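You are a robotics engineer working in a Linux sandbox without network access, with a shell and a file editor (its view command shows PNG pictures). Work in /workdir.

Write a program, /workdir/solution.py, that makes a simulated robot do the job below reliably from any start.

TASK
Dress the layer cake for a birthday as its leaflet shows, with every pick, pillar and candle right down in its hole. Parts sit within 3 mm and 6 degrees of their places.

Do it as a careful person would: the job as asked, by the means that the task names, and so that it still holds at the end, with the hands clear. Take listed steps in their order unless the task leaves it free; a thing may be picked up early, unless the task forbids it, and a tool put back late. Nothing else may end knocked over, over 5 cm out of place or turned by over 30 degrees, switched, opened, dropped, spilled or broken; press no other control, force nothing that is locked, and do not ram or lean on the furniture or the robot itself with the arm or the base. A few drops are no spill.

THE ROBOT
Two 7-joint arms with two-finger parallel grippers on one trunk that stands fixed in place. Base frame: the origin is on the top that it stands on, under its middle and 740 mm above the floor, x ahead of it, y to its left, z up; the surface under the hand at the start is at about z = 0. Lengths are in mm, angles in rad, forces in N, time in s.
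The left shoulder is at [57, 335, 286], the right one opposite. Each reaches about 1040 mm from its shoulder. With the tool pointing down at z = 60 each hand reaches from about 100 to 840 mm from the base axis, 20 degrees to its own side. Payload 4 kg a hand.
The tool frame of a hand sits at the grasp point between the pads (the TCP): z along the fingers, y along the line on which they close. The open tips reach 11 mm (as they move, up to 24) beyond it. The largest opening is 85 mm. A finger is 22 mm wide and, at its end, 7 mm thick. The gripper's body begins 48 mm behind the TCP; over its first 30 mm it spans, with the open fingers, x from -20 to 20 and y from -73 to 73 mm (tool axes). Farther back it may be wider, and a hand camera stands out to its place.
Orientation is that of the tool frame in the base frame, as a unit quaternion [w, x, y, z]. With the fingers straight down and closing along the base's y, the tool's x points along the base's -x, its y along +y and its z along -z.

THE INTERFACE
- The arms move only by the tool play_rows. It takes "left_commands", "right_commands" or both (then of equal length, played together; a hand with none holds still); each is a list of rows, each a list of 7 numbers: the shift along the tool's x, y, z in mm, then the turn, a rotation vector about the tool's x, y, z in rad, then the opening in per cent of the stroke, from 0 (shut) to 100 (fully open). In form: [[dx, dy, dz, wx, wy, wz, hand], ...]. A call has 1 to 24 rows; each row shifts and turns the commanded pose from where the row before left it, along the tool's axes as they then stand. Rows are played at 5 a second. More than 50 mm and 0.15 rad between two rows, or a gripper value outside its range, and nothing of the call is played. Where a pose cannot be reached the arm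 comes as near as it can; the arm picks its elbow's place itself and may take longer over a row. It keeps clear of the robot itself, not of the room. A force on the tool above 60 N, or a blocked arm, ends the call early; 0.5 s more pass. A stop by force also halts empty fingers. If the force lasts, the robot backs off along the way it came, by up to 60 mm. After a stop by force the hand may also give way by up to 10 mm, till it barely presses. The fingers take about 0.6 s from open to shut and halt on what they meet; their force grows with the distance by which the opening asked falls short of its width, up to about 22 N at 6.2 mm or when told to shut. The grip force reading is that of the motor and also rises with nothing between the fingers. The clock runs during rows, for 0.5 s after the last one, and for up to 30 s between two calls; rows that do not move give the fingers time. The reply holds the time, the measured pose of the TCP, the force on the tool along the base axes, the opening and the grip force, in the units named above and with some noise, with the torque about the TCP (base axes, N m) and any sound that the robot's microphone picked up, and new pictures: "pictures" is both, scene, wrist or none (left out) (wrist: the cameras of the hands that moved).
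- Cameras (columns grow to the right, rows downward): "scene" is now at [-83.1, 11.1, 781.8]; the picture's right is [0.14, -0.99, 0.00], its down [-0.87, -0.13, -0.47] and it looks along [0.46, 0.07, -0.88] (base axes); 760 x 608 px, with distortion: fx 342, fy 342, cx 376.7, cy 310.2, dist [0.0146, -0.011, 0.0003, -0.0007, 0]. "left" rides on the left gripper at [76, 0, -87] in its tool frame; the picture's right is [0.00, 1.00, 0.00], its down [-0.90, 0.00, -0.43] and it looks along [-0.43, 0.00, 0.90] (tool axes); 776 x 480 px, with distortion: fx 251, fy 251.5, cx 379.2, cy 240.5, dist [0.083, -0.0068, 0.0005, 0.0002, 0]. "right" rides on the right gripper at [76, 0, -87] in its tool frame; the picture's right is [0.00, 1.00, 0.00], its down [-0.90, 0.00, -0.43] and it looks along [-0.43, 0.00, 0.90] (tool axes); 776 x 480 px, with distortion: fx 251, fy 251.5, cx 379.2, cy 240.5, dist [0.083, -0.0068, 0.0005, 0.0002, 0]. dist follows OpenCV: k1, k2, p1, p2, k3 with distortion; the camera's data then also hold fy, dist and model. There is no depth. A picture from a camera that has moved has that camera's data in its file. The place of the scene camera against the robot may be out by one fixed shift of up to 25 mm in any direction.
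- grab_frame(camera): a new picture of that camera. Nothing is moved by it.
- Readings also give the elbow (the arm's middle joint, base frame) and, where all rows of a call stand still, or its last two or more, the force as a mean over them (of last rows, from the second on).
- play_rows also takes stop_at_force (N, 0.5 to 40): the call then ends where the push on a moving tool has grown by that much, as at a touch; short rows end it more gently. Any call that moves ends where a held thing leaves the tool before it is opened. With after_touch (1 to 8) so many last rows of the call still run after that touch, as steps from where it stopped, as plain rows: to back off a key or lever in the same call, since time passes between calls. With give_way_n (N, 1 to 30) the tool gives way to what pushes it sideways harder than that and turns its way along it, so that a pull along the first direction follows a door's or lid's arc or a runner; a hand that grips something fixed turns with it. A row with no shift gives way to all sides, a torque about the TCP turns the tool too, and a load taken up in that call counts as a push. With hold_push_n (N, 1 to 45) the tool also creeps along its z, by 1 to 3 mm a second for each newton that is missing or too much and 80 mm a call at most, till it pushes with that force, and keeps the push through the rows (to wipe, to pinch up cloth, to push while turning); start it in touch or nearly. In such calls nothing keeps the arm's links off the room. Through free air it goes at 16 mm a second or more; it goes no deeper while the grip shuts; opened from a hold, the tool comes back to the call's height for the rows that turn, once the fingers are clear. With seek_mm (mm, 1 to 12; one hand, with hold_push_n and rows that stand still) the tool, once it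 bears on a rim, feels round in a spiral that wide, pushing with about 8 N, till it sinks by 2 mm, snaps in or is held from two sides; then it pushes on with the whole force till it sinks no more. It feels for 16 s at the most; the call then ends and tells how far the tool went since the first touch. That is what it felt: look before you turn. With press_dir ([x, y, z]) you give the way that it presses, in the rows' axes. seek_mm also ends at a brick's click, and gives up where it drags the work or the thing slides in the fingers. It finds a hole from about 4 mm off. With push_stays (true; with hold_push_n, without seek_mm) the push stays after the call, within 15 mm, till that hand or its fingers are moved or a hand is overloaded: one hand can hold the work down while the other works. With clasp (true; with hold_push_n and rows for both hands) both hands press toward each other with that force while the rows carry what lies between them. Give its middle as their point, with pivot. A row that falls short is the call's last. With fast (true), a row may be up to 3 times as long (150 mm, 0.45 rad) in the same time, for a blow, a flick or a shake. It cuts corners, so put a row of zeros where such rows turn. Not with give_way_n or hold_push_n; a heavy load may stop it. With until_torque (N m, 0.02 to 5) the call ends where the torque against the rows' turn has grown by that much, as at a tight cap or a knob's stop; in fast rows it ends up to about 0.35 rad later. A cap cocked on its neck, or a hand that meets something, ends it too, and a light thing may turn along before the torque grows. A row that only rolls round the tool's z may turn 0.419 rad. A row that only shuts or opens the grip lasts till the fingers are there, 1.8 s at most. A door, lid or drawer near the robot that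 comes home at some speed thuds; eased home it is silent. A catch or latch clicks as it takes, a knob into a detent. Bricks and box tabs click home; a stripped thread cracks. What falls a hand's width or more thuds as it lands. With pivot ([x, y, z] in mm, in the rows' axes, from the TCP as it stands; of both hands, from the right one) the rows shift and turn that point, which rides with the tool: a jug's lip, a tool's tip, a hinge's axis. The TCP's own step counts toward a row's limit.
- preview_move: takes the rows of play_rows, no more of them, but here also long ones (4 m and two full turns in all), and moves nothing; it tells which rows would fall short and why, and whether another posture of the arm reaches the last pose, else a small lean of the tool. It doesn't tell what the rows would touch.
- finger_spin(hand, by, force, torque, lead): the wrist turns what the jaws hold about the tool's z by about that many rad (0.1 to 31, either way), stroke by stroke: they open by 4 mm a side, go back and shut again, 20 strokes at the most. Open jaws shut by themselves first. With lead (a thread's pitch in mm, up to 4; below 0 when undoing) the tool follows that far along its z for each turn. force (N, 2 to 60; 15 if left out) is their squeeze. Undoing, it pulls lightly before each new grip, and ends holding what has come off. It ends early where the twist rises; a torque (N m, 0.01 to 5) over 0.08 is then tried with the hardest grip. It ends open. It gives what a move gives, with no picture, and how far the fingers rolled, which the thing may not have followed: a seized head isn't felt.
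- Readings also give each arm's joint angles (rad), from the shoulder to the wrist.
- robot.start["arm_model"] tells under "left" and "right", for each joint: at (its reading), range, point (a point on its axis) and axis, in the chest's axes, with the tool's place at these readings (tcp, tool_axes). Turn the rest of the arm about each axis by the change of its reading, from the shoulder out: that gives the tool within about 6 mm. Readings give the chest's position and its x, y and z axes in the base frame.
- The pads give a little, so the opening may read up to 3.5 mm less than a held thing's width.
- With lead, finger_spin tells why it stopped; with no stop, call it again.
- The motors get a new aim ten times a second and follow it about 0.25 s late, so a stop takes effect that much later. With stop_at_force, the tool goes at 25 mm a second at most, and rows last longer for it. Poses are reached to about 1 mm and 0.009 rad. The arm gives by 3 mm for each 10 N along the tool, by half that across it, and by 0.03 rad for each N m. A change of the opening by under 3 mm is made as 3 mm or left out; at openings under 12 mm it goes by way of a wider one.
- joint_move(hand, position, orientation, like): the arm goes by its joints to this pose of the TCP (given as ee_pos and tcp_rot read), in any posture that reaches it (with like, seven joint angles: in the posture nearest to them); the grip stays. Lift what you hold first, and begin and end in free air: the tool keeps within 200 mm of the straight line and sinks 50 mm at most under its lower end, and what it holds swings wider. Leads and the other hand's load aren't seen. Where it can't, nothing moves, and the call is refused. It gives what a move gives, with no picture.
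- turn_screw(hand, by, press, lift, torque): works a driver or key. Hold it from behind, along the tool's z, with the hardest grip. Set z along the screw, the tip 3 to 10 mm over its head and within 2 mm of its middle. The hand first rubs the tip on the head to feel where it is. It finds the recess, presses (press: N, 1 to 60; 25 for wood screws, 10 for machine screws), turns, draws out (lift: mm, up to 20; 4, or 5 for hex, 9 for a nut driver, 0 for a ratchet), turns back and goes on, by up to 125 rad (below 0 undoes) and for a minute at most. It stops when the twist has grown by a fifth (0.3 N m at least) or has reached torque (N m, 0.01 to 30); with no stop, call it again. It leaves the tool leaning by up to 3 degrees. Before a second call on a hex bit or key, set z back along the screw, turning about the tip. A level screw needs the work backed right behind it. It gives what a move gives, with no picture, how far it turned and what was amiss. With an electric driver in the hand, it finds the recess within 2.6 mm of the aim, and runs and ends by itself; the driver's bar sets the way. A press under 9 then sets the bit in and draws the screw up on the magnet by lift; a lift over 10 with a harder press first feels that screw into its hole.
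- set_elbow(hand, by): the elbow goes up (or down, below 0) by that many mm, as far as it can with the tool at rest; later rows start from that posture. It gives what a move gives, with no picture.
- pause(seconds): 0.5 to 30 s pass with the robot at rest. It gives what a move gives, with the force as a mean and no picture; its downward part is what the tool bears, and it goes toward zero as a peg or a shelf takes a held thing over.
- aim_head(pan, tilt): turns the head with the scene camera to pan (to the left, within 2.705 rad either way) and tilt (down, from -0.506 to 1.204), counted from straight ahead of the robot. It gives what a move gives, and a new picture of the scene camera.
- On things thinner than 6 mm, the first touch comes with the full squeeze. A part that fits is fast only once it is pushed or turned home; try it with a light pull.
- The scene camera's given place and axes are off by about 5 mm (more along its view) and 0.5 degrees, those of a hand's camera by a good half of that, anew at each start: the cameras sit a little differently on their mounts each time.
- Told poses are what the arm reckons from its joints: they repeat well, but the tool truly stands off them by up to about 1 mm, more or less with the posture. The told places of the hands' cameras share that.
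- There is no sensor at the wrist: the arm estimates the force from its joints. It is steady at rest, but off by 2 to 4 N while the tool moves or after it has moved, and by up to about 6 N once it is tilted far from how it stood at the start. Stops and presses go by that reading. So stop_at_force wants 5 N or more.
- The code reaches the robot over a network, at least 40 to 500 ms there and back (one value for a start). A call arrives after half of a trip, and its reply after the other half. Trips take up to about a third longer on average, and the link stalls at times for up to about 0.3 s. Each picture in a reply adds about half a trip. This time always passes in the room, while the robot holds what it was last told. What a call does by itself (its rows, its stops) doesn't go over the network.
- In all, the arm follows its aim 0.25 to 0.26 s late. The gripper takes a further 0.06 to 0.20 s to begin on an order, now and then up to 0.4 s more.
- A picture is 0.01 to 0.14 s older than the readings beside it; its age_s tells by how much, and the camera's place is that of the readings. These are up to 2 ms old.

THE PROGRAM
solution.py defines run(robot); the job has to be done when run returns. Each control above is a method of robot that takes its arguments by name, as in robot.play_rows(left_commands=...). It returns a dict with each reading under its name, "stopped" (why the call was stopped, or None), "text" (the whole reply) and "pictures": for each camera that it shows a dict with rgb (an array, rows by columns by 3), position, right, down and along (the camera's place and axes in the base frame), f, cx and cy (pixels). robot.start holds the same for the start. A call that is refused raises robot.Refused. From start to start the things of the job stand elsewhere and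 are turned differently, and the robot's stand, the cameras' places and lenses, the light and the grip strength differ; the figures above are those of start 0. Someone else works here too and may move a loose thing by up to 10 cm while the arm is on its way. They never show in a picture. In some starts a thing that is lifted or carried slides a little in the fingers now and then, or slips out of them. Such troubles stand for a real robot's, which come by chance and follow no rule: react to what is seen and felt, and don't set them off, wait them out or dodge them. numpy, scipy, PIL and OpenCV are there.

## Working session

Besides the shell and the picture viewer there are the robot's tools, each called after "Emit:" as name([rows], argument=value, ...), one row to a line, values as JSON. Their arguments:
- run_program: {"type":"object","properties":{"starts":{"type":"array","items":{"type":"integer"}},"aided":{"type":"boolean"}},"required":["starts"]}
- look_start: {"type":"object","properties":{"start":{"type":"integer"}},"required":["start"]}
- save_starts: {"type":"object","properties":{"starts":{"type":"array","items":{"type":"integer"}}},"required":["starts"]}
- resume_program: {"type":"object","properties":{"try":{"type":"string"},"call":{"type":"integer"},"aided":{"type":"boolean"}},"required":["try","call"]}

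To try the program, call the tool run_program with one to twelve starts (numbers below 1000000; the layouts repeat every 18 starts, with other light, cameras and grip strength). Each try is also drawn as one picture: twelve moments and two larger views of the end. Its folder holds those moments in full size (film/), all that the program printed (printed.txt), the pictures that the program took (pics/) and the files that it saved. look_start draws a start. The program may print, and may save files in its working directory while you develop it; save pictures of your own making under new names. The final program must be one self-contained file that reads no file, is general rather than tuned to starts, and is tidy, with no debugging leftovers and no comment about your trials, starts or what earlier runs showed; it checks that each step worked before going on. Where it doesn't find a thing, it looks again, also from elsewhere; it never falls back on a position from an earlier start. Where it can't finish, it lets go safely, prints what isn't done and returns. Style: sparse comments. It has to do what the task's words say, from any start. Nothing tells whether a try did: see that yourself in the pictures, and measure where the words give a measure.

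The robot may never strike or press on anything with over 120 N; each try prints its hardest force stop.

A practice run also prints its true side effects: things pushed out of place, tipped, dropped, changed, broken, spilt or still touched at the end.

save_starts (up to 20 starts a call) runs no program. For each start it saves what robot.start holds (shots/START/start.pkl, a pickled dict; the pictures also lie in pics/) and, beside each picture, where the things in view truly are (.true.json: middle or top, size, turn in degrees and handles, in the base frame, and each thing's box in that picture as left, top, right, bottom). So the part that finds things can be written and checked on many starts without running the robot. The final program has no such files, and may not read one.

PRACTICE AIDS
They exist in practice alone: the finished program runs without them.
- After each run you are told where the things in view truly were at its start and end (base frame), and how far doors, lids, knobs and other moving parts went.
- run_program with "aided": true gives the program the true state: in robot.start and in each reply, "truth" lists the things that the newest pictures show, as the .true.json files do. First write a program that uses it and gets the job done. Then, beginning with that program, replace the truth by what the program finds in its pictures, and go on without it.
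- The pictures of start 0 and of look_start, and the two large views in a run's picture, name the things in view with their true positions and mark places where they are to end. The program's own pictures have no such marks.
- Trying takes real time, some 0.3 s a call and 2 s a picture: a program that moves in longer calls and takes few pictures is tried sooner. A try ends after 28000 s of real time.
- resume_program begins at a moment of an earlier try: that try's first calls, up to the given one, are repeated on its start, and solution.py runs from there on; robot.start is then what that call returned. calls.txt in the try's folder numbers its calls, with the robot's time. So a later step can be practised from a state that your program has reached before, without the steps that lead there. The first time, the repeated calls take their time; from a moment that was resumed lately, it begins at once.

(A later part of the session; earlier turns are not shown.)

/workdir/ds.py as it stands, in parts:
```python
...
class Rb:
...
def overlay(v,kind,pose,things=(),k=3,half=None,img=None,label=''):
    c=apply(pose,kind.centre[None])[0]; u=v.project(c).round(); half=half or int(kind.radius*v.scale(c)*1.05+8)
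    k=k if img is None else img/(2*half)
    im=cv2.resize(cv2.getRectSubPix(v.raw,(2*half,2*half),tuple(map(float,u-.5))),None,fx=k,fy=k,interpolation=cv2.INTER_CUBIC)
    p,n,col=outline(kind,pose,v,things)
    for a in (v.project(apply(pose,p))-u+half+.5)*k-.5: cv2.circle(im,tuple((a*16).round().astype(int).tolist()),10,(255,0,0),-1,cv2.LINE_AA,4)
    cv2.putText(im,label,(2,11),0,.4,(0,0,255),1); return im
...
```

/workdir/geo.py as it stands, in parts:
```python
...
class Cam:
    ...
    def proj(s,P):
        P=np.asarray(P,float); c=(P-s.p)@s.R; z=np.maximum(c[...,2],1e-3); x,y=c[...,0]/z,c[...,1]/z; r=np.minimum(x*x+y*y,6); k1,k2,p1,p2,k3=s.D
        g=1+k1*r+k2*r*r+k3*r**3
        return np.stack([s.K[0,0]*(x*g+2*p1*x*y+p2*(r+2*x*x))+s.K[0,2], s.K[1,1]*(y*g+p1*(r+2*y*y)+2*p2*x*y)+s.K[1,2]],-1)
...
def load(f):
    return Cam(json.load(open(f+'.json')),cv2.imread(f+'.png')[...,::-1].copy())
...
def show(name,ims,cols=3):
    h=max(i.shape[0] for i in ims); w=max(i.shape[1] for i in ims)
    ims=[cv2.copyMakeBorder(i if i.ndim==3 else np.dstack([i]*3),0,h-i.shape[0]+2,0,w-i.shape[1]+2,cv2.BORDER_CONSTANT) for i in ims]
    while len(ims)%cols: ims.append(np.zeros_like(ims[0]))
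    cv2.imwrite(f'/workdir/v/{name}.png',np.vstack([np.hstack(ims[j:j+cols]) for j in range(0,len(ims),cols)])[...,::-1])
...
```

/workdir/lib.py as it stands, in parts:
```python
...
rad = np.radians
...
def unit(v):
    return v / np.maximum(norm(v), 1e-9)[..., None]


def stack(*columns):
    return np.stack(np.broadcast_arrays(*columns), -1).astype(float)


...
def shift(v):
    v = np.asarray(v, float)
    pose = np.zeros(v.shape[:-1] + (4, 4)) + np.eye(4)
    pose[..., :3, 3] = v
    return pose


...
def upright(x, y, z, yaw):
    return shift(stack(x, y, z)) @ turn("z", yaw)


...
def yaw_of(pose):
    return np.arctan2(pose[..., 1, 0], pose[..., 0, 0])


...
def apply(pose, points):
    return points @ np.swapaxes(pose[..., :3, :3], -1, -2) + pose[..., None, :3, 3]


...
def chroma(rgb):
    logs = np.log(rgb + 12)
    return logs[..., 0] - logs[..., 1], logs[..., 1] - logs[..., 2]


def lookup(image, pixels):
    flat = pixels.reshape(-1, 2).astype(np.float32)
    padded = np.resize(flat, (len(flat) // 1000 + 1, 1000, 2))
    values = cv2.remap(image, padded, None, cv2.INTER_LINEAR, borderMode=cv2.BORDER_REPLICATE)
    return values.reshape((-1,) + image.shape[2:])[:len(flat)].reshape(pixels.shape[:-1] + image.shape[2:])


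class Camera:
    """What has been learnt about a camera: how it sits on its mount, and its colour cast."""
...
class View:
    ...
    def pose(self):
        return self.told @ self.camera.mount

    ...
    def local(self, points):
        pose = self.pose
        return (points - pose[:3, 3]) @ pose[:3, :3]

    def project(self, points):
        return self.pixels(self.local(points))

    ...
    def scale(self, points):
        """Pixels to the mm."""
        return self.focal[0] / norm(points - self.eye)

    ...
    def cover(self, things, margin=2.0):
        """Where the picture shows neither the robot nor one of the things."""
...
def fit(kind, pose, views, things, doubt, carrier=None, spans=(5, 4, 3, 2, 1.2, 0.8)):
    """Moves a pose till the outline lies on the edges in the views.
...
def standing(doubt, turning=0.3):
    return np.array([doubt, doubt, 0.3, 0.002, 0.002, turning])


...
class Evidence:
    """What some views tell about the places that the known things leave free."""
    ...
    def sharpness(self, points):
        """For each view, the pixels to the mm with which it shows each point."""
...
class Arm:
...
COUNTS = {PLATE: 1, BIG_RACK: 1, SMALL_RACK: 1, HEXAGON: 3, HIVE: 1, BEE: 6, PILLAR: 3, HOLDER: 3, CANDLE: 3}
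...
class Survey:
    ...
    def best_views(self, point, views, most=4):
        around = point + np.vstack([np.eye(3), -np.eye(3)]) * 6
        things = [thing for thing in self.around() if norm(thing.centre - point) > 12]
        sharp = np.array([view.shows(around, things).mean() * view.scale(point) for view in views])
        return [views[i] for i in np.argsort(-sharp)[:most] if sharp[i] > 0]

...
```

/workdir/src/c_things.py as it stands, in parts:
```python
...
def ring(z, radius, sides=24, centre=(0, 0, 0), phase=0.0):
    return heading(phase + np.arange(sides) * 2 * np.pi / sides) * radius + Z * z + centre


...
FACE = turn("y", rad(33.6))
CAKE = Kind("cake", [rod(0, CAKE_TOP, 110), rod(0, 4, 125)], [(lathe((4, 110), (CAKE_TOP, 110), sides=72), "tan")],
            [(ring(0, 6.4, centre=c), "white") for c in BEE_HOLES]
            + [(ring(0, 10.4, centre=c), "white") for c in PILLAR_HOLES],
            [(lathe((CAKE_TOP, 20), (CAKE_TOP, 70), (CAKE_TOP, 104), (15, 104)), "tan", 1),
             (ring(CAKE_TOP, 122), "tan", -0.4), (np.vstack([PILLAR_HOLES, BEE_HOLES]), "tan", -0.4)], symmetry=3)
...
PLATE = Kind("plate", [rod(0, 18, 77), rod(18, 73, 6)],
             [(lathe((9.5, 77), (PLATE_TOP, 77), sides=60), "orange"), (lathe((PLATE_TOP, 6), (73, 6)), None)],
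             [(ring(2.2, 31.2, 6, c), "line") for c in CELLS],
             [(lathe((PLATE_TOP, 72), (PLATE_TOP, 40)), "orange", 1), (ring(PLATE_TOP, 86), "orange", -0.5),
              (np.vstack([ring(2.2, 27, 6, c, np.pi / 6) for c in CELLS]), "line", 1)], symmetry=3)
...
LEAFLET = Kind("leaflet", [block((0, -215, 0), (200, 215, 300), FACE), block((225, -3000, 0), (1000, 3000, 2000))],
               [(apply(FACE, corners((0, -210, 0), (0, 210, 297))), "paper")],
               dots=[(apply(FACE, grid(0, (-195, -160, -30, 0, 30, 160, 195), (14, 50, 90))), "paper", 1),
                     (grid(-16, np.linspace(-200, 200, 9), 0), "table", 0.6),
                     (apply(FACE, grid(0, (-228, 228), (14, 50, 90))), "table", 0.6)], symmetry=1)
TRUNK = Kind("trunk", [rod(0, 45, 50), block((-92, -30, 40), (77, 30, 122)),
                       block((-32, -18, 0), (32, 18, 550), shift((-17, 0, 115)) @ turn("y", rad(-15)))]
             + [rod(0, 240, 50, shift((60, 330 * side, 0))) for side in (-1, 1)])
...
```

```bash
cd /workdir && cat build.py x1.py x2.py xlog.py fake.py ds.py vv.py; ls t runs v | head -120
```

```text
import glob,sys
out=sys.argv[1] if len(sys.argv)>1 else 'lib.py'
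src=''.join(open(f).read() for f in sorted(glob.glob('/workdir/src/[a-y]_*.py')))
for extra in sys.argv[2:]: src+=open(extra).read()
open('/workdir/'+out,'w').write(src.rstrip('\n')+'\n')
import pickle,time
np.set_printoptions(precision=1,suppress=True,linewidth=200)
def lying(kind,c,head,mid,tilt=90):
    a=heading(rad(head))*np.sin(rad(tilt))+Z*np.cos(rad(tilt))
    return Thing(kind,frame(np.array(c)-a*mid,a,np.cross(Z,a)))
def world0():
    T=[Thing(TRUNK,np.eye(4)),Thing(CAKE,upright(335,60,0,0)),Thing(LEAFLET,upright(520,0,0,0)),Thing(BIG_RACK,upright(255,318,0,rad(-4))),Thing(SMALL_RACK,upright(403,-162,0,rad(-10))),
       Thing(PLATE,upright(560,385,0,0)),Thing(HIVE,upright(497,81,0,0)),Thing(PILLAR,upright(307,314,7,0))]
    T+=[Thing(HEXAGON,upright(x,y,0,rad(a+90))) for x,y,a in((262,-119,-102),(146,-93,-114),(164,-220,29))]
    T+=[Thing(CANDLE,upright(x,y,6,0)) for x,y in((436,-116),(427,-166),(418,-215))]
    T+=[lying(PILLAR,(281,478,11),-206,43),lying(PILLAR,(387,270,11),-52,43),lying(HOLDER,(244,-297,8),90,16.5),lying(BEE,(248,524,8),22,23.5),lying(BEE,(175,102,8),-32,23.5)]
    return T
def run(robot):
    T=world0(); L,R=Arm(robot,'left',T),Arm(robot,'right',T); L.other,R.other=R,L
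    log=[]
    def snap(tag,th,*arms):
        for A in arms:
            o=robot.grab_frame(camera=A.name)
            log.append(dict(tag=tag,side=A.name,pic=o['pictures'][A.name],L=(L.pose,L.q,L.width),R=(R.pose,R.q,R.width),pose=th.pose,truth=o.get('truth')))
        tr=sorted(o.get('truth') or [],key=lambda t:norm(np.array(t['centre'])-th.centre))[:1]
        print(' ',tag,'believed',th.centre,'truth',[(t['name'],t['centre'],t['yaw'],t['tilt']) for t in tr]); pickle.dump(log,open('log.pkl','wb'))
    def now(): return robot.pause(seconds=.5)['time']
    def err(A,g): print('   err',A.name,untwist(inv(g)@A.pose)*[1,1,1,1e3,1e3,1e3],'F',A.force,'w',A.width)
    def job(th,target):
        t0=time.time()
        poses,widths,costs=side_grips(th); print(th.kind.name,len(poses),time.time()-t0)
        ok=widths==widths.min(); poses,widths,costs=poses[ok],widths[ok],costs[ok]; w=widths[0]
        gap=room(place_balls(poses,hand_balls(w+9)),L.obstacles(th)); G,K=min(((L,R),(R,L)),key=lambda a:(costs+4/gap.clip(.01)+.3*a[0].awkwardness(poses)).min()); costs=costs+4/gap.clip(.01)+.3*G.awkwardness(poses); print(G.name)
        for i in np.argsort(costs):
            g=poses[i]; pre=g@shift(-35*Z); way=np.array([above(G,pre,w+9),pre,g])
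            grips=receiving_grips(th.kind,place_balls(inv(th.pose)@g,hand_balls(w)))
            if len(grips) and G.posture_for(way) is not None: break
        print(' grip',inv(g)@th.pose[:,3],(inv(g)@th.pose)[:3,2],g[:3,2],costs[i],gap[i],len(grips),time.time()-t0)
        G.opening=w+9; G.travel(way); err(G,way[0]); snap('hover',th,G); G.move(pre); err(G,pre); G.settle(pre); err(G,pre); snap('pre',th,G)
        print(G.move(g,8)); err(G,g); G.set_opening(0); err(G,g); G.hold(th); snap('closed',th,G); G.move(pre,15); G.move(way[0]); snap('lifted',th,G)
        W=TOP_GRIP[th.kind][1]; K.opening=W+18
        for give,take in meetings(G,K,grips):
            tw=np.array([take@shift(-60*Z),take])
            if G.posture_for(np.array([give,give@shift(-50*Z)])) is not None and K.posture_for(tw) is not None: break
        print(' meet',give[:3,3],give[:3,2],take[:3,2],time.time()-t0)
        rel=inv(give)@take
        G.travel(np.array([give,give@shift(-50*Z)])); G.settle(give); err(G,give); take=G.pose@rel; tw=np.array([take@shift(-60*Z),take])
        K.travel(tw,True); K.settle(tw[0]); err(K,tw[0]); snap('meet',th,G,K)
        K.move(take,15); K.settle(take); err(K,take); snap('around',th,G,K); K.set_opening(0); err(K,take); err(G,give); snap('both',th,G,K)
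        G.set_opening(w+14); G.held=None; K.hold(th); G.move(give@shift(-50*Z),15); err(K,take); snap('taken',th,G,K)
        for a in (90,-90):
            p=take@turn('z',rad(a)); q=track(K.q,K.side,line(K.pose,p))
            if slack(q).min()>.2 and ball_gap(K.bulk(q),G.bulk(G.q)).min()>8: K.move(p); snap('rolled',th,G,K); break
        G.move(give@shift(-90*Z))
        opts=target@(turn('z',np.arange(th.kind.symmetry or 24)*2*np.pi/(th.kind.symmetry or 24)))@inv(K.grip)
        c=K.awkwardness(opts)+30/room(K.hand(opts),K.obstacles()[:1]+K.obstacles()[2:]).clip(.1); g=opts[c.argmin()]
        D={BEE:26,HOLDER:18,PILLAR:35}[th.kind]
        way=np.array([above(K,g,least=D+50),g]); K.travel(way); snap('over',th,K)
        p=shift(Z*(D+4))@g; K.move(p,20); K.settle(p); err(K,p); snap('tip',th,K)
        for d in [D-2,D-6,D-12,4,1,0,-1]:
            p=shift(Z*d)@g; print('  d',d,K.move(p,1.5,stop_at_force=6),end=''); err(K,p)
        snap('in',th,K); K.set_opening(W+10); K.held=None; K.move(way[0],20); snap('done',th,K); print(' time',now(),time.time()-t0)
    pillar,holder,bee=T[-4],T[-3],T[-2]
    job(T[-1],upright(335,60+92,78-26,0))
    job(bee,upright(335,60-92,78-26,0))
    job(pillar,upright(335+46,60,78-35,0))
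    job(holder,upright(262,-119,36-18,0))
def run(robot):
    S=Survey(robot); t0=time.time()
    try:
        S.get_bearings()
        print('cake',S.cake.pose[:3,3],np.degrees(yaw_of(S.cake.pose)),'t',round(time.time()-t0),robot.pause(seconds=.5)['time'])
        for c in S.cameras.values(): print(c.name,untwist(c.mount)*[1,1,1,1e3,1e3,1e3])
        tried=[]
        for i in range(9):
            S.explore(S.views[3:],tried)
            if i%3==2: S.overview()
        print('t',round(time.time()-t0),robot.pause(seconds=.5)['time'],round(time.process_time()))
    except Exception: print(traceback.format_exc()[-600:])
    dump(S)
import pickle,time,traceback
np.set_printoptions(precision=2,suppress=True,linewidth=200)
def dump(S,name='views.pkl'):
    vs=[dict({k:v for k,v in vars(w).items() if k not in('rgb','colours','camera')},camera=w.camera.name) for w in S.views]
    pickle.dump(dict(views=vs,cams={k:vars(c) for k,c in S.cameras.items()},things=[(next(k for k,v in globals().items() if v is t.kind),t.pose) for t in S.things]),open(name,'wb'))
import numpy as np,pickle
from scipy.spatial.transform import Rotation
import lib
class Fake:
    class Refused(Exception): pass
    def __init__(s,start=0):
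        s.start=pickle.load(open(f'/workdir/shots/{start}/start.pkl','rb')); s.t=0; s.n={}
        s.q={k:np.array(s.start[k+'_joint angles']) for k in('left','right')}; s.w={'left':85,'right':85}
    def rep(s):
        o=dict(stopped=None,time=s.t,text='',pictures=s.start['pictures'])
        for k,sd in(('left',1),('right',-1)):
            T=lib.links(s.q[k],sd)[-1]; o[k+'_ee_pos']=T[:3,3]; o[k+'_tcp_rot']=np.roll(Rotation.from_matrix(T[:3,:3]).as_quat(),1); o[k+'_joint angles']=s.q[k]; o[k+'_gripper_width']=s.w[k]; o[k+'_ft_force']=[0,0,0]
        return o
    def play_rows(s,left_commands=None,right_commands=None,**kw):
        for k,sd,rows in(('left',1,left_commands),('right',-1,right_commands)):
            if rows:
                T=lib.links(s.q[k],sd)[-1]
                for r in rows:
                    assert np.linalg.norm(r[:3])<=50 and np.linalg.norm(r[3:6])<=.15,r
                    T=T@lib.twist(np.array(r[:6])); s.q[k]=lib.pull(s.q[k],sd,T); s.w[k]=r[6]*.85
                s.t+=.5+.2*len(rows)
        s.n['rows']=s.n.get('rows',0)+1
        return s.rep()
    def joint_move(s,hand,position,orientation,like): s.t+=1+2.9*np.abs(s.q[hand]-like).max(); s.q[hand]=np.array(like); s.n['jm']=s.n.get('jm',0)+1; return s.rep()
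    def pause(s,seconds): s.t+=seconds; return s.rep()
    def grab_frame(s,camera): s.n['pic']=s.n.get('pic',0)+1; return s.rep()
from lib import *
import pickle,json
from geo import show
np.set_printoptions(precision=2,suppress=True,linewidth=200)
class Rb:
    def __init__(s,o): s.start=o
def start_views(n):
    o=pickle.load(open(f'/workdir/shots/{n}/start.pkl','rb')); arms=[Arm(Rb(o),k,[]) for k in('left','right')]
    return [View(Camera(k),o['pictures'][k],arms) for k in('scene','left','right')]
def truth(n): return json.load(open(f'/workdir/shots/{n}/pics/000_scene.true.json'))['things']
def overlay(v,kind,pose,things=(),k=3,half=None,img=None,label=''):
    c=apply(pose,kind.centre[None])[0]; u=v.project(c).round(); half=half or int(kind.radius*v.scale(c)*1.05+8)
    k=k if img is None else img/(2*half)
    im=cv2.resize(cv2.getRectSubPix(v.raw,(2*half,2*half),tuple(map(float,u-.5))),None,fx=k,fy=k,interpolation=cv2.INTER_CUBIC)
    p,n,col=outline(kind,pose,v,things)
    for a in (v.project(apply(pose,p))-u+half+.5)*k-.5: cv2.circle(im,tuple((a*16).round().astype(int).tolist()),10,(255,0,0),-1,cv2.LINE_AA,4)
    cv2.putText(im,label,(2,11),0,.4,(0,0,255),1); return im
import lib,fake
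def load(run,n,name='views.pkl'):
    d=pickle.load(open(f'/workdir/runs/{run}_start{n}/{name}','rb')); S=Survey(fake.Fake(n%18))
    for k,c in d['cams'].items(): vars(S.cameras[k]).update(c)
    S.views=[]
    for w in d['views']:
        v=View.__new__(View); vars(v).update(w); v.camera=S.cameras[w['camera']]; S.views.append(v)
    S.things[:]=[Thing(getattr(lib,k),p) for k,p in d['things']]; S.cake=S.all(CAKE)[0]; S.leaflet=S.all(LEAFLET)[0]
    return S
def report(S,n):
    out=[]
    for t in truth(n%18)[1:]:
        c=[x for x in S.things if x.kind.name.split()[-1]==t['name'].split()[-1] and x.kind is not CAKE]
        if not c: out.append(t['name']+' MISSING'); continue
        x=min(c,key=lambda x:norm(x.centre-t['centre'])); e=norm(x.centre-t['centre']); tl=np.degrees(np.arccos(x.pose[2,2].clip(-1,1)))
        if e>3.5 or abs(tl-t['tilt'])>8: out.append(f"{t['name']} {t['centre']} off {e:.0f} tilt {tl:.0f}/{t['tilt']}")
    return out
import pickle,numpy as np,cv2
from geo import show
def crop(e,half=60,k=2,P=None):
    from geo import Cam
    c=Cam(e['pic']); P=(e['pose']@[0,0,25,1])[:3] if P is None else P
    u,v=c.proj(P); im=cv2.getRectSubPix(c.rgb,(2*half,2*half),(round(u)+.5,round(v)+.5)); im=cv2.resize(im,None,fx=k,fy=k,interpolation=cv2.INTER_CUBIC)
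    cv2.putText(im,e['tag']+' '+e['side'][0],(2,12),0,.45,(255,0,0),1); return im
runs:
002_start1
003_start0
004_start0
005_start0
006_start0
007_start0
008_start0
009_start0
009_start18
009_start36
010_start1
010_start12

t:
log.pkl

v:
a.png
all0.png
all1.png
all2.png
b.png
```

View /workdir/start0/pics/000_scene.png

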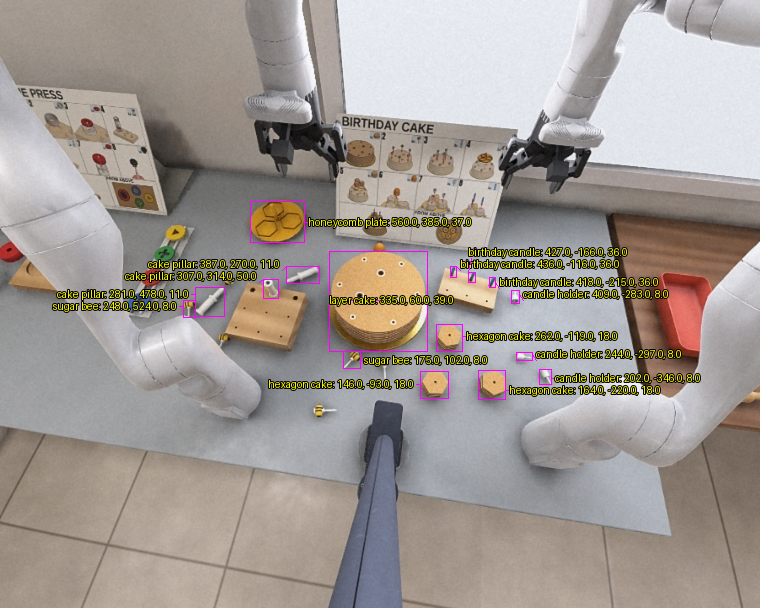

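```bash
cd /workdir && cat geo.py | head -60; python -c "
import json
t=json.load(open('shots/0/pics/000_scene.true.json'))
print(t.keys())
for x in t['things']: print(x)
" | cut -c1-260; cat runs/010_start12/printed.txt; cat runs/010_start1/printed.txt; cat runs/010_start1/calls.txt | cut -c1-100 | head -80
```

```text
import numpy as np, cv2, json
class Cam:
    def __init__(s,d,rgb=None):
        s.p=np.array(d['position'],float); R=np.column_stack([d['right'],d['down'],d['along']]); u,_,vt=np.linalg.svd(R); s.R=u@vt
        s.K=np.array([[d['f'],0,d['cx']],[0,d['fy'],d['cy']],[0,0,1.]]); s.D=np.array(d['dist'],float); s.rgb=d.get('rgb',rgb)
    def ray(s,uv):
        uv=np.asarray(uv,float); n=cv2.undistortPointsIter(uv.reshape(-1,1,2),s.K,s.D,None,None,(3,40,1e-6)).reshape(-1,2)
        d=np.column_stack([n,np.ones(len(n))])@s.R.T; d/=np.linalg.norm(d,axis=1)[:,None]
        return d.reshape(uv.shape[:-1]+(3,))
    def proj(s,P):
        P=np.asarray(P,float); c=(P-s.p)@s.R; z=np.maximum(c[...,2],1e-3); x,y=c[...,0]/z,c[...,1]/z; r=np.minimum(x*x+y*y,6); k1,k2,p1,p2,k3=s.D
        g=1+k1*r+k2*r*r+k3*r**3
        return np.stack([s.K[0,0]*(x*g+2*p1*x*y+p2*(r+2*x*x))+s.K[0,2], s.K[1,1]*(y*g+p1*(r+2*y*y)+2*p2*x*y)+s.K[1,2]],-1)
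    def at(s,uv,z):
        d=s.ray(uv); return s.p+d*((z-s.p[2])/d[...,2:3])
    def rect(s,o,ex,ey,w,h,k,interp=cv2.INTER_CUBIC):
        a=(np.arange(int(w*k))+.5)/k-w/2; b=(np.arange(int(h*k))+.5)/k-h/2
        P=np.asarray(o,float)+a[None,:,None]*np.asarray(ex,float)+b[:,None,None]*np.asarray(ey,float)
        uv=s.proj(P).astype(np.float32); return cv2.remap(s.rgb,uv[...,0],uv[...,1],interp)
def load(f):
    return Cam(json.load(open(f+'.json')),cv2.imread(f+'.png')[...,::-1].copy())
def tri(cs,uvs):
    A=np.zeros((3,3)); b=np.zeros(3)
    for c,uv in zip(cs,uvs):
        d=c.ray(uv); M=np.eye(3)-np.outer(d,d); A+=M; b+=M@c.p
    return np.linalg.solve(A,b)
def show(name,ims,cols=3):
    h=max(i.shape[0] for i in ims); w=max(i.shape[1] for i in ims)
    ims=[cv2.copyMakeBorder(i if i.ndim==3 else np.dstack([i]*3),0,h-i.shape[0]+2,0,w-i.shape[1]+2,cv2.BORDER_CONSTANT) for i in ims]
    while len(ims)%cols: ims.append(np.zeros_like(ims[0]))
    cv2.imwrite(f'/workdir/v/{name}.png',np.vstack([np.hstack(ims[j:j+cols]) for j in range(0,len(ims),cols)])[...,::-1])
def grid(im,w,h,k,step=10,x0=None,y0=None,sx=1,sy=1):
    im=im.copy(); x0=-w/2 if x0 is None else x0; y0=-h/2 if y0 is None else y0
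    for ax,(o,L,sg) in enumerate(((x0,w,sx),(y0,h,sy))):
        for v in range(-1000,1000,step):
            t=(v-o)*sg
            if 0<=t<L:
                p=int(t*k); ov=im.copy()
                if ax==0: cv2.line(ov,(p,0),(p,im.shape[0]),(255,0,0),1); cv2.putText(im,str(v),(p+1,12),0,.38,(0,0,255),1)
                else: cv2.line(ov,(0,p),(im.shape[1],p),(255,0,0),1); cv2.putText(im,str(v),(1,p-2),0,.38,(0,0,255),1)
                im=cv2.addWeighted(im,.7,ov,.3,0)
    return im
dict_keys(['time_s', 'things'])
{'name': 'layer cake', 'centre': [335.0, 60.0, 39.0], 'size': [250.0, 250.0, 78.0], 'yaw': -90.0, 'tilt': 0, 'foot_top_z': [0.0, 78.0], 'box': [329, 251, 427, 351]}
{'name': 'cake pillar', 'centre': [281.0, 478.0, 11.0], 'size': [22.0, 22.0, 86.0], 'yaw': -116.0, 'tilt': 91, 'foot_top_z': [-4.0, 25.0], 'box': [195, 287, 224, 316]}
{'name': 'cake pillar', 'centre': [307.0, 314.0, 50.0], 'size': [22.0, 22.0, 86.0], 'yaw': -94.0, 'tilt': 0, 'foot_top_z': [7.0, 93.0], 'box': [263, 279, 278, 298]}
{'name': 'cake pillar', 'centre': [387.0, 270.0, 11.0], 'size': [22.0, 22.0, 86.0], 'yaw': 38.0, 'tilt': 91, 'foot_top_z': [-1.0, 23.0], 'box': [286, 266, 319, 283]}
{'name': 'honeycomb plate', 'centre': [560.0, 385.0, 37.0], 'size': [154.0, 154.0, 73.0], 'yaw': -119.0, 'tilt': 0, 'foot_top_z': [0.0, 73.0], 'box': [250, 201, 304, 242]}
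{'name': 'hexagon cake', 'centre': [262.0, -119.0, 18.0], 'size': [50.0, 58.0, 36.0], 'yaw': -102.0, 'tilt': 0, 'foot_top_z': [0.0, 36.0], 'box': [436, 324, 462, 351]}
{'name': 'candle holder', 'centre': [244.0, -297.0, 8.0], 'size': [16.0, 16.0, 33.0], 'yaw': 180.0, 'tilt': 90, 'foot_top_z': [0.0, 16.0], 'box': [516, 352, 532, 360]}
{'name': 'birthday candle', 'centre': [436.0, -116.0, 36.0], 'size': [8.0, 8.0, 59.0], 'yaw': -100.0, 'tilt': 0, 'foot_top_z': [6.0, 65.0], 'box': [450, 266, 456, 277]}
{'name': 'hexagon cake', 'centre': [146.0, -93.0, 18.0], 'size': [50.0, 58.0, 36.0], 'yaw': -114.0, 'tilt': 0, 'foot_top_z': [0.0, 36.0], 'box': [420, 371, 448, 398]}
{'name': 'candle holder', 'centre': [409.0, -283.0, 8.0], 'size': [16.0, 16.0, 33.0], 'yaw': -93.0, 'tilt': 90, 'foot_top_z': [0.0, 16.0], 'box': [511, 290, 519, 303]}
{'name': 'birthday candle', 'centre': [427.0, -166.0, 36.0], 'size': [8.0, 8.0, 59.0], 'yaw': -100.0, 'tilt': 0, 'foot_top_z': [6.0, 65.0], 'box': [468, 272, 475, 282]}
{'name': 'hexagon cake', 'centre': [164.0, -220.0, 18.0], 'size': [50.0, 58.0, 36.0], 'yaw': 29.0, 'tilt': 0, 'foot_top_z': [0.0, 36.0], 'box': [478, 370, 505, 399]}
{'name': 'candle holder', 'centre': [202.0, -346.0, 8.0], 'size': [16.0, 16.0, 33.0], 'yaw': 116.0, 'tilt': 90, 'foot_top_z': [0.0, 16.0], 'box': [539, 369, 551, 384]}
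{'name': 'birthday candle', 'centre': [418.0, -215.0, 36.0], 'size': [8.0, 8.0, 59.0], 'yaw': -100.0, 'tilt': 0, 'foot_top_z': [6.0, 65.0], 'box': [489, 277, 495, 287]}
{'name': 'sugar bee', 'centre': [175.0, 102.0, 8.0], 'size': [28.0, 16.0, 47.0], 'yaw': -122.0, 'tilt': 90, 'foot_top_z': [0.0, 16.0], 'box': [343, 351, 360, 368]}
{'name': 'sugar bee', 'centre': [248.0, 524.0, 8.0], 'size': [28.0, 16.0, 47.0], 'yaw': -68.0, 'tilt': 90, 'foot_top_z': [0.0, 16.0], 'box': [183, 300, 195, 317]}
cake [279.49  87.25   0.  ] 74.87127783622634 t 62 87.4
scene [ 2.79  1.17 17.1  -0.41 -0.15  5.77]
left [ 1.49 -0.39  3.42 -0.07 -1.33 -2.08]
right [ 0.63 -2.22  2.02  0.29 -4.08  2.46]
Traceback (most recent call last):
  File "solution.py", line 1240, in run
    S.explore(S.views[3:],tried)
    ~~~~~~~~~^^^^^^^^^^^^^^^^^^^
  File "solution.py", line 1224, in explore
    return self.look(np.vstack([tried[-1], points[:150]]), 300, slant=10)
           ~~~~~~~~~^^^^^^^^^^^^^^^^^^^^^^^^^^^^^^^^^^^^^^^^^^^^^^^^^^^^^
  File "solution.py", line 1153, in look
    raise Trouble("there is no place to look from")
<run_path>.Trouble: there is no place to look from

cake [341.96  58.24   0.  ] -0.07285114237366377 t 55 79.8
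scene [13.46  4.24 19.31 -0.44  1.28 -0.93]
left [ 0.77  0.91 -1.47 -6.28  2.08 -0.54]
right [-1.17  2.27  1.95  3.16 -0.51  2.11]
t 178 204.8 44
1 4.5 s play_rows
2 5.6 s play_rows
3 8.7 s play_rows
4 9.8 s play_rows
5 12.0 s play_rows
6 15.9 s play_rows
7 17.1 s play_rows
8 25.2 s joint_move
9 26.5 s pause
10 27.6 s play_rows
11 30.4 s joint_move
12 31.7 s pause
13 35.3 s play_rows
14 36.5 s play_rows
15 40.0 s play_rows
16 43.0 s play_rows
17 44.1 s play_rows
18 47.3 s play_rows
19 48.4 s play_rows
20 52.8 s play_rows
21 53.8 s play_rows
22 55.7 s joint_move
23 63.6 s joint_move
24 65.0 s pause
25 66.0 s play_rows
26 68.1 s joint_move
27 72.9 s joint_move
28 74.6 s joint_move
29 76.0 s pause
30 77.1 s play_rows
31 79.8 s pause
32 93.2 s joint_move
33 97.4 s joint_move
34 98.8 s pause
35 99.8 s play_rows
36 107.7 s joint_move
37 117.7 s joint_move
38 119.0 s pause
39 120.2 s play_rows
40 143.3 s joint_move
41 144.7 s pause
42 145.8 s play_rows
43 146.3 s grab_frame
44 152.8 s play_rows
45 154.3 s play_rows
46 155.4 s play_rows
47 162.1 s joint_move
48 163.5 s pause
49 164.5 s play_rows
50 170.9 s play_rows
51 174.7 s play_rows
52 175.8 s play_rows
53 176.3 s grab_frame
54 179.8 s play_rows
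55 180.9 s play_rows
56 184.5 s joint_move
57 187.5 s joint_move
58 188.9 s pause
59 189.9 s play_rows
60 200.3 s joint_move
61 201.7 s pause
62 202.7 s play_rows
63 203.3 s grab_frame
64 204.8 s pause
```

```bash
cd /workdir && python build.py && cat > t/h1.py <<'E'
from ds import *
S=load('010',1)
P=np.array([497,81,18.])
ims=[]
vs=S.best_views(P,S.views,8)
for v in vs:
    u=v.project(P); k=v.scale(P)
    red,yel=chroma(v.rgb); print(v.camera.name,k,lookup(red,u[None]),lookup(yel,u[None]))
    h=int(40*k); ims.append(cv2.resize(cv2.getRectSubPix(v.raw,(2*h,2*h),tuple(map(float,u))),(200,200),interpolation=cv2.INTER_CUBIC))
import pickle
L=pickle.load(open('/workdir/runs/008_start0/log.pkl','rb'))
print([(i,e.get('tag'),e.get('side')) if isinstance(e,dict) else (i,e[0]) for i,e in enumerate(L)] if isinstance(L,list) else L.keys())
show('a',ims,4)
E
cd t && python h1.py
```

```text
left 0.9640784150135789 [-0.] [-0.]
right 0.9215960188264063 [0.01] [0.01]
right 0.8856593020293642 [-0.] [0.02]
left 0.8741179708402177 [0.] [-0.]
left 0.8909527729119924 [0.02] [0.02]
right 0.5400489632475433 [0.] [0.01]
left 0.5350032966650807 [-0.] [-0.]
left 0.5096619939270031 [-0.] [0.01]
[(0, 'plate'), (1, 'plate'), (2, 'plate own'), (3, 'candle'), (4, 'candle'), (5, 'candle own'), (6, 'hive'), (7, 'hive'), (8, 'hive own'), (9, 'trunk'), (10, 'trunk'), (11, 'trunk')]
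```

View /workdir/v/a.png

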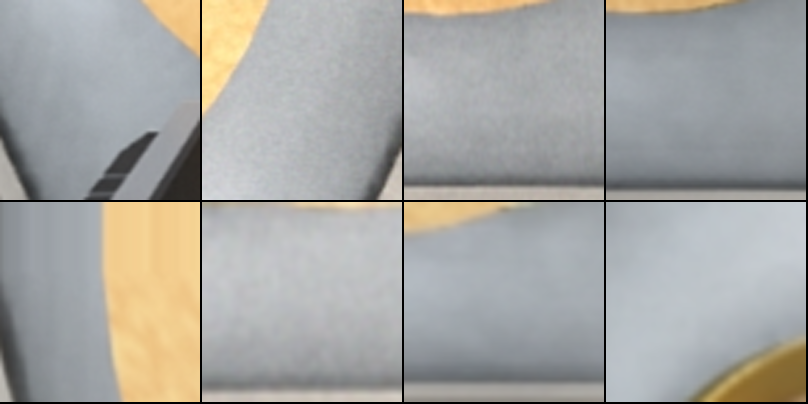

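```bash
cd /workdir && cat >> ds.py <<'E'
def mosaic(S,views=None,z=8,step=1.5,box=(-200,720,-620,680),marks=True):
    views=views or S.views
    xs=np.arange(box[1],box[0],-step); ys=np.arange(box[3],box[2],-step)
    P=stack(*np.meshgrid(xs,ys,indexing='ij'),z)
    E=Evidence(views,[t for t in S.things if t.kind in (TRUNK,CAKE,LEAFLET)]); best=np.zeros(P.shape[:2]); im=np.zeros(P.shape,np.uint8)
    for v,f in zip(views,E.free):
        e=Evidence([],[]); e.views=[v]; e.free=[f]; s=e.sharpness(P)[0]; m=s>best; best[m]=s[m]; im[m]=(lookup(v.raw,v.project(P[m]))*v.camera.gain).clip(0,255)
    if marks:
        for t in S.things:
            if t.kind in COUNTS:
                px=lambda p:(int((box[3]-p[1])/step),int((box[1]-p[0])/step))
                cv2.circle(im,px(t.centre),int(t.kind.radius/step),(255,0,0),1); cv2.putText(im,t.kind.name[:3],px(t.centre+[0,-t.kind.radius,0]),0,.4,(0,0,255),1)
    return im
E
cat > t/h1.py <<'E'
from ds import *
S=load('010',1); show('a',[mosaic(S)],1)
E
cd t && python h1.py
```

```text
(no output)
```

View /workdir/v/a.png

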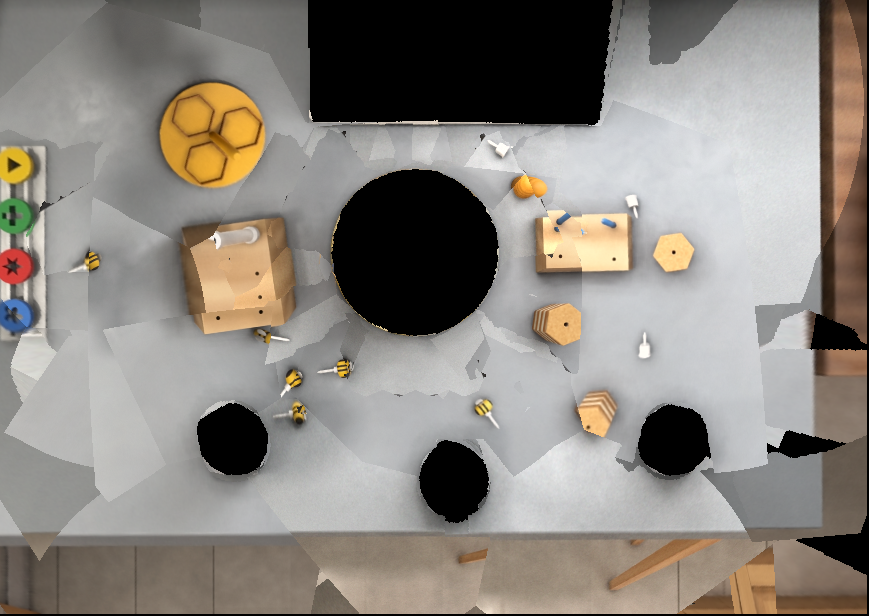

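```bash
cd /workdir && cat > t/h1.py <<'E'
from ds import *
S=load('010',1)
P=np.array([440,-112,20.])
ims=[]
vs=S.best_views(P,S.views,7)
for v in vs:
    u=v.project(P); k=v.scale(P)
    red,yel=chroma(v.rgb); print(v.camera.name,k,lookup(red,u[None]),lookup(yel,u[None]),lookup(v.rgb,u[None]))
    h=int(40*k); ims.append(cv2.resize(cv2.getRectSubPix(v.raw,(2*h,2*h),tuple(map(float,u))),(200,200),interpolation=cv2.INTER_CUBIC))
for P in ([520,360+60,13.5],[470,360,13.5]):
  P=np.array(P)
  for v in S.best_views(P,S.views,4):
    u=v.project(P); red,yel=chroma(v.rgb); print('plate',v.camera.name,lookup(red,u[None]),lookup(yel,u[None]),lookup(v.rgb,u[None]))
import pickle
L=pickle.load(open('/workdir/runs/008_start0/log.pkl','rb'))
print(type(L[6]),[type(x) for x in L[6]], [x.keys() if isinstance(x,dict) else x for x in L[6]])
show('a',ims,4)
E
cd t && python h1.py
```

```text
left 0.9895065440915722 [0.35] [0.74] [[253.63 175.57  77.66]]
left 0.7947499665739369 [0.4] [0.96] [[231.22 151.07  50.54]]
right 0.791063554809055 [0.24] [0.68] [[259.27 200.37  95.87]]
left 0.7619396006645298 [0.29] [0.68] [[244.21 178.96  84.57]]
right 0.7306604275579556 [0.41] [0.94] [[227.54 147.09  50.15]]
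right 0.7255320144225295 [0.41] [1.01] [[225.37 145.76  45.59]]
left 0.7228431392554094 [0.35] [0.79] [[260.49 180.73  75.61]]
plate left [0.3] [0.95] [[211.9  153.09  51.85]]
plate left [0.3] [1.1] [[235.63 170.59  49.05]]
plate left [0.31] [1.25] [[223.43 160.5   37.46]]
plate right [0.31] [1.26] [[246.18 177.04  41.52]]
plate left [0.3] [1.06] [[240.17 174.96  52.54]]
plate left [0.31] [1.28] [[224.38 162.15  36.24]]
plate right [0.3] [1.3] [[250.94 182.06  40.89]]
plate left [0.23] [0.54] [[250.72 197.14 109.96]]
<class 'tuple'> [<class 'str'>, <class 'str'>, <class 'dict'>, <class 'dict'>, <class 'dict'>] ['hive', 'left', dict_keys(['stopped', 'text', 'taken', 'truth', 'pictures']), dict_keys(['stopped', 'text', 'time', 'left_ee_pos', 'left_tcp_rot', 'left_ft_force', 'left_ft_torque', 'left_gripper_width', 'left_grip_force', 'left_joint angles', 'left_elbow', 'right_ee_pos', 'right_tcp_rot', 'right_ft_force', 'right_ft_torque', 'right_gripper_width', 'right_grip_force', 'right_joint angles', 'right_elbow', "left joints allow a turn about the tool's z of", 'chest position', 'chest axes', 'head pan, tilt', 'truth', 'pictures']), dict_keys(['stopped', 'text', 'time', 'left_ee_pos', 'left_tcp_rot', 'left_ft_force', 'left_ft_torque', 'left_gripper_width', 'left_grip_force', 'left_joint angles', 'left_elbow', 'right_ee_pos', 'right_tcp_rot', 'right_ft_force', 'right_ft_torque', 'right_gripper_width', 'right_grip_force', 'right_joint angles', 'right_elbow', 'chest position', 'chest axes', 'head pan, tilt', 'truth', 'pictures'])]
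```

View /workdir/v/a.png

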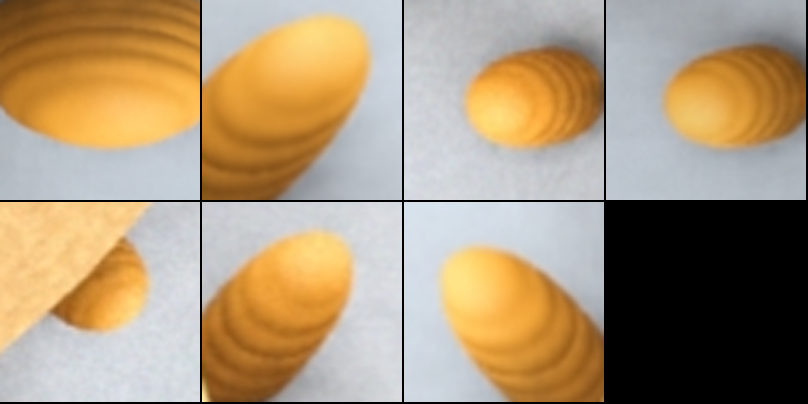

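```bash
cd /workdir && cat > t/h1.py <<'E'
from ds import *
from geo import Cam
import pickle
L=pickle.load(open('/workdir/runs/008_start0/log.pkl','rb'))
ims=[]
for i in (0,1,2,6,7,8):
    tag,side,o,r,r2=L[i]
    pic=o['pictures'][side]; c=Cam(pic)
    other='left' if side=='right' else 'right'
    h=side if 'own' in tag else other
    T=shift(r[h+'_ee_pos']); T[:3,:3]=Rotation.from_quat(np.roll(r[h+'_tcp_rot'],-1)).as_matrix()
    print(tag,side,c.p,T[:3,3],T[:3,2],T[:3,0],[ (t['centre'],t['yaw'],t['tilt']) for t in (o['truth'] or []) if 'plate' in t['name']])
    u=c.proj((T@[0,0,35 if 'plate' in tag else 10,1])[:3]); hh=110 if 'plate' in tag else 50
    ims.append(cv2.resize(cv2.getRectSubPix(c.rgb,(2*hh,2*hh),tuple(map(float,u))),(400,400),interpolation=cv2.INTER_CUBIC))
show('a',ims,3)
E
cd t && python h1.py
```

```text
plate right [379.3  49.3 311.2] [379.1 159.8 329.6] [-0. -0. -1.] [-1. -0.  0.] [([379.0, 161.0, 301.0], -115.0, 1)]
plate right [531.8 -36.7 284.3] [379.1 159.8 329.6] [-0. -0. -1.] [-1. -0.  0.] [([379.0, 160.0, 301.0], -115.0, 1)]
plate own left [303.6 160.6 417.4] [379.1 159.8 329.6] [-0. -0. -1.] [-1. -0.  0.] [([379.0, 160.0, 301.0], -115.0, 1)]
hive left [530.9  77.9 270.9] [379.9 -30.  309.8] [ 0. -0. -1.] [-1.  0. -0.] [([559.0, 385.0, 37.0], -116.0, 0)]
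hive left [531.5  75.9 208.9] [379.9 -30.  309.8] [ 0. -0. -1.] [-1.  0. -0.] [([559.0, 385.0, 37.0], -116.0, 0)]
hive own right [303.  -30.1 395.7] [379.9 -30.  309.8] [ 0. -0. -1.] [-1.  0. -0.] [([559.0, 385.0, 37.0], -116.0, 0)]
```

View /workdir/v/a.png

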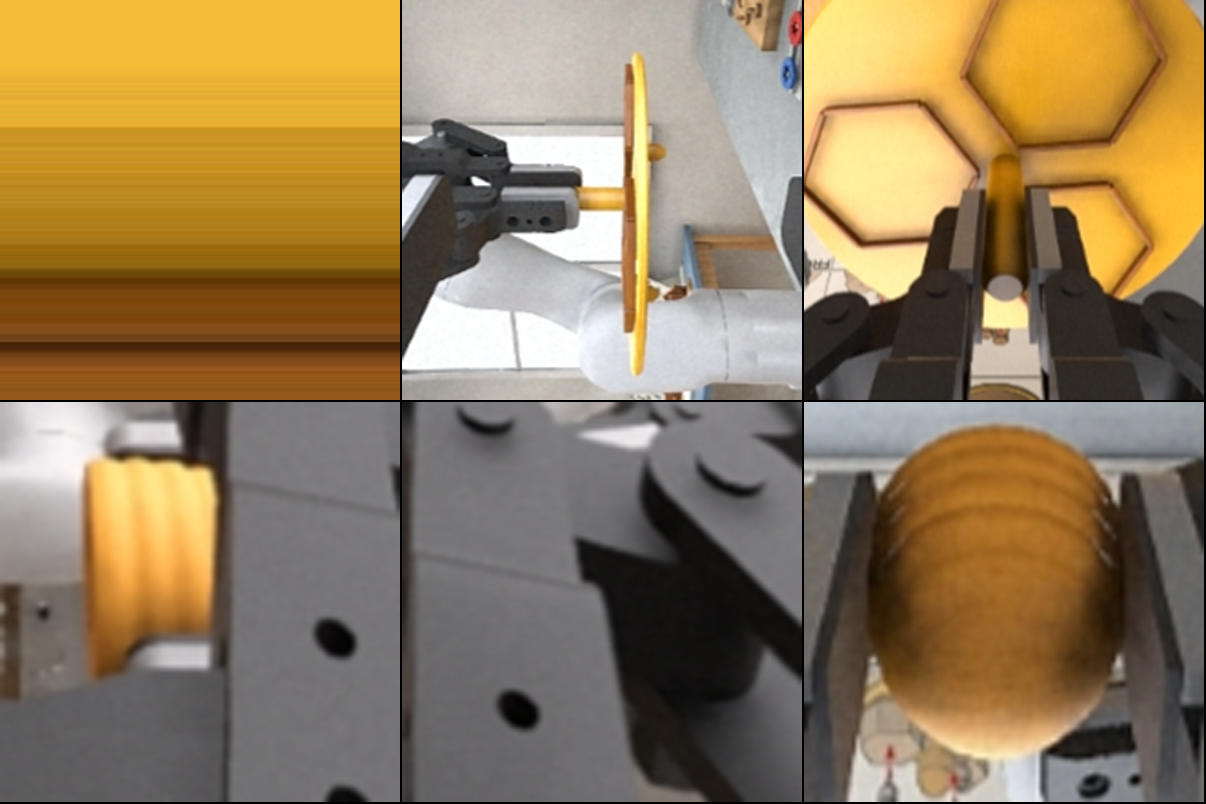

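```bash
cd /workdir && cat > t/h1.py <<'E'
from ds import *
from geo import Cam
import pickle
L=pickle.load(open('/workdir/runs/008_start0/log.pkl','rb'))
def V(i):
    tag,side,o,r,r2=L[i]; arms=[Arm(Rb(r),k,[]) for k in('left','right')]
    c=Camera(side); c.gain=np.ones(3,np.float32); return View(c,o['pictures'][side],arms)
own=V(2)
best=max((fit(PLATE,upright(379,160,264,rad(a)),[own],[],standing(2)) for a in range(0,120,8)),key=lambda f:f[1])
P=best[0]; print(P[:3,3],np.degrees(yaw_of(P)),best[1:])
ims=[overlay(own,PLATE,P,img=400)]
for i in (0,1):
    v=V(i); im=v.raw.copy()
    for ph,col in((0,(255,0,0)),(60,(0,0,255))):
        for p in v.project(apply(P,ring(0,46,3,phase=rad(ph)))): cv2.circle(im,tuple(p.round().astype(int).tolist()),2,col,-1)
    u=v.project(P[:3,3]).round(); print(u)
    if i: ims.append(cv2.resize(cv2.getRectSubPix(im,(200,200),tuple(map(float,u))),(600,600),interpolation=cv2.INTER_CUBIC))
show('a',ims,2)
E
cd t && python h1.py
```

```text
[378.9  160.13 263.95] 34.70733279619108 (np.float64(0.5820634828907131), 333)
[1195.   85.]
[401. 295.]
```

View /workdir/v/a.png

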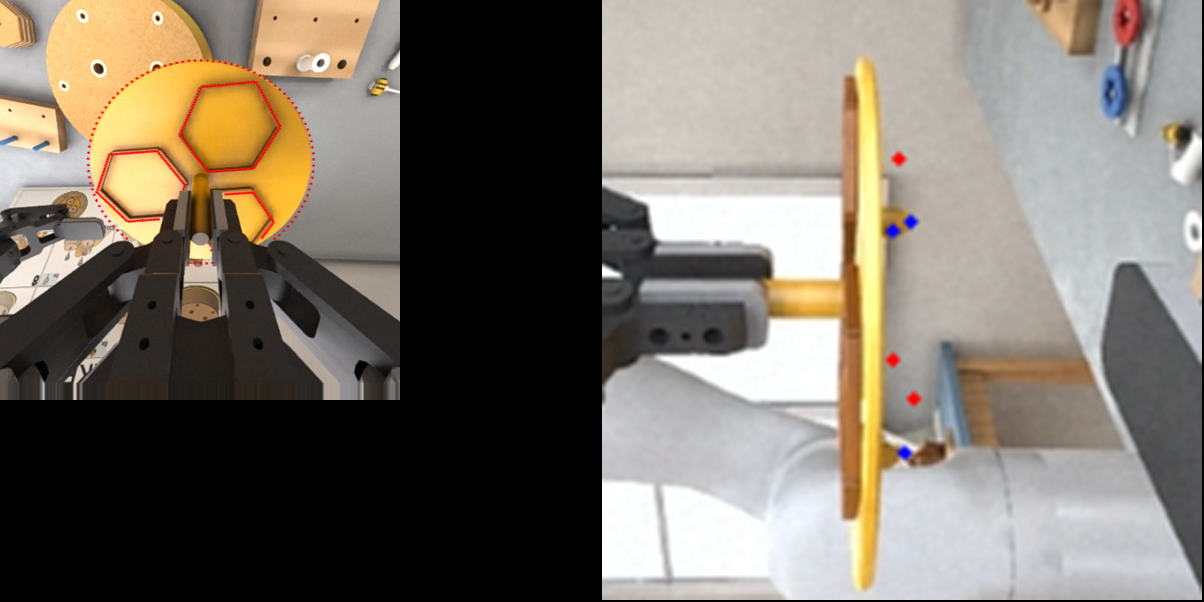

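```bash
cd /workdir && cat > t/h1.py <<'E'
from ds import *
S=load('010',1)
F=S.leaflet.pose@FACE
ys=np.arange(212,-212,-.36); zs=np.arange(299,-2,-.36)
Z_,Y_=np.meshgrid(zs,ys,indexing='ij'); P=apply(F,stack(0,Y_,Z_).reshape(-1,3)).reshape(Z_.shape+(3,))
best=np.zeros(P.shape[:2]); im=np.zeros(P.shape,np.uint8)
for v in S.views:
    f=v.cover([S.cake]); s=lookup(f,v.project(P))*v.scale(P)*np.abs(unit(P-v.eye)@F[:3,0])*(v.local(P)[...,2]>20); m=s>best; best[m]=s[m]
    if m.any(): im[m]=lookup(v.raw,v.project(P[m]))
show('a',[im],1)
E
cd t && python h1.py
```

```text
(no output)
```

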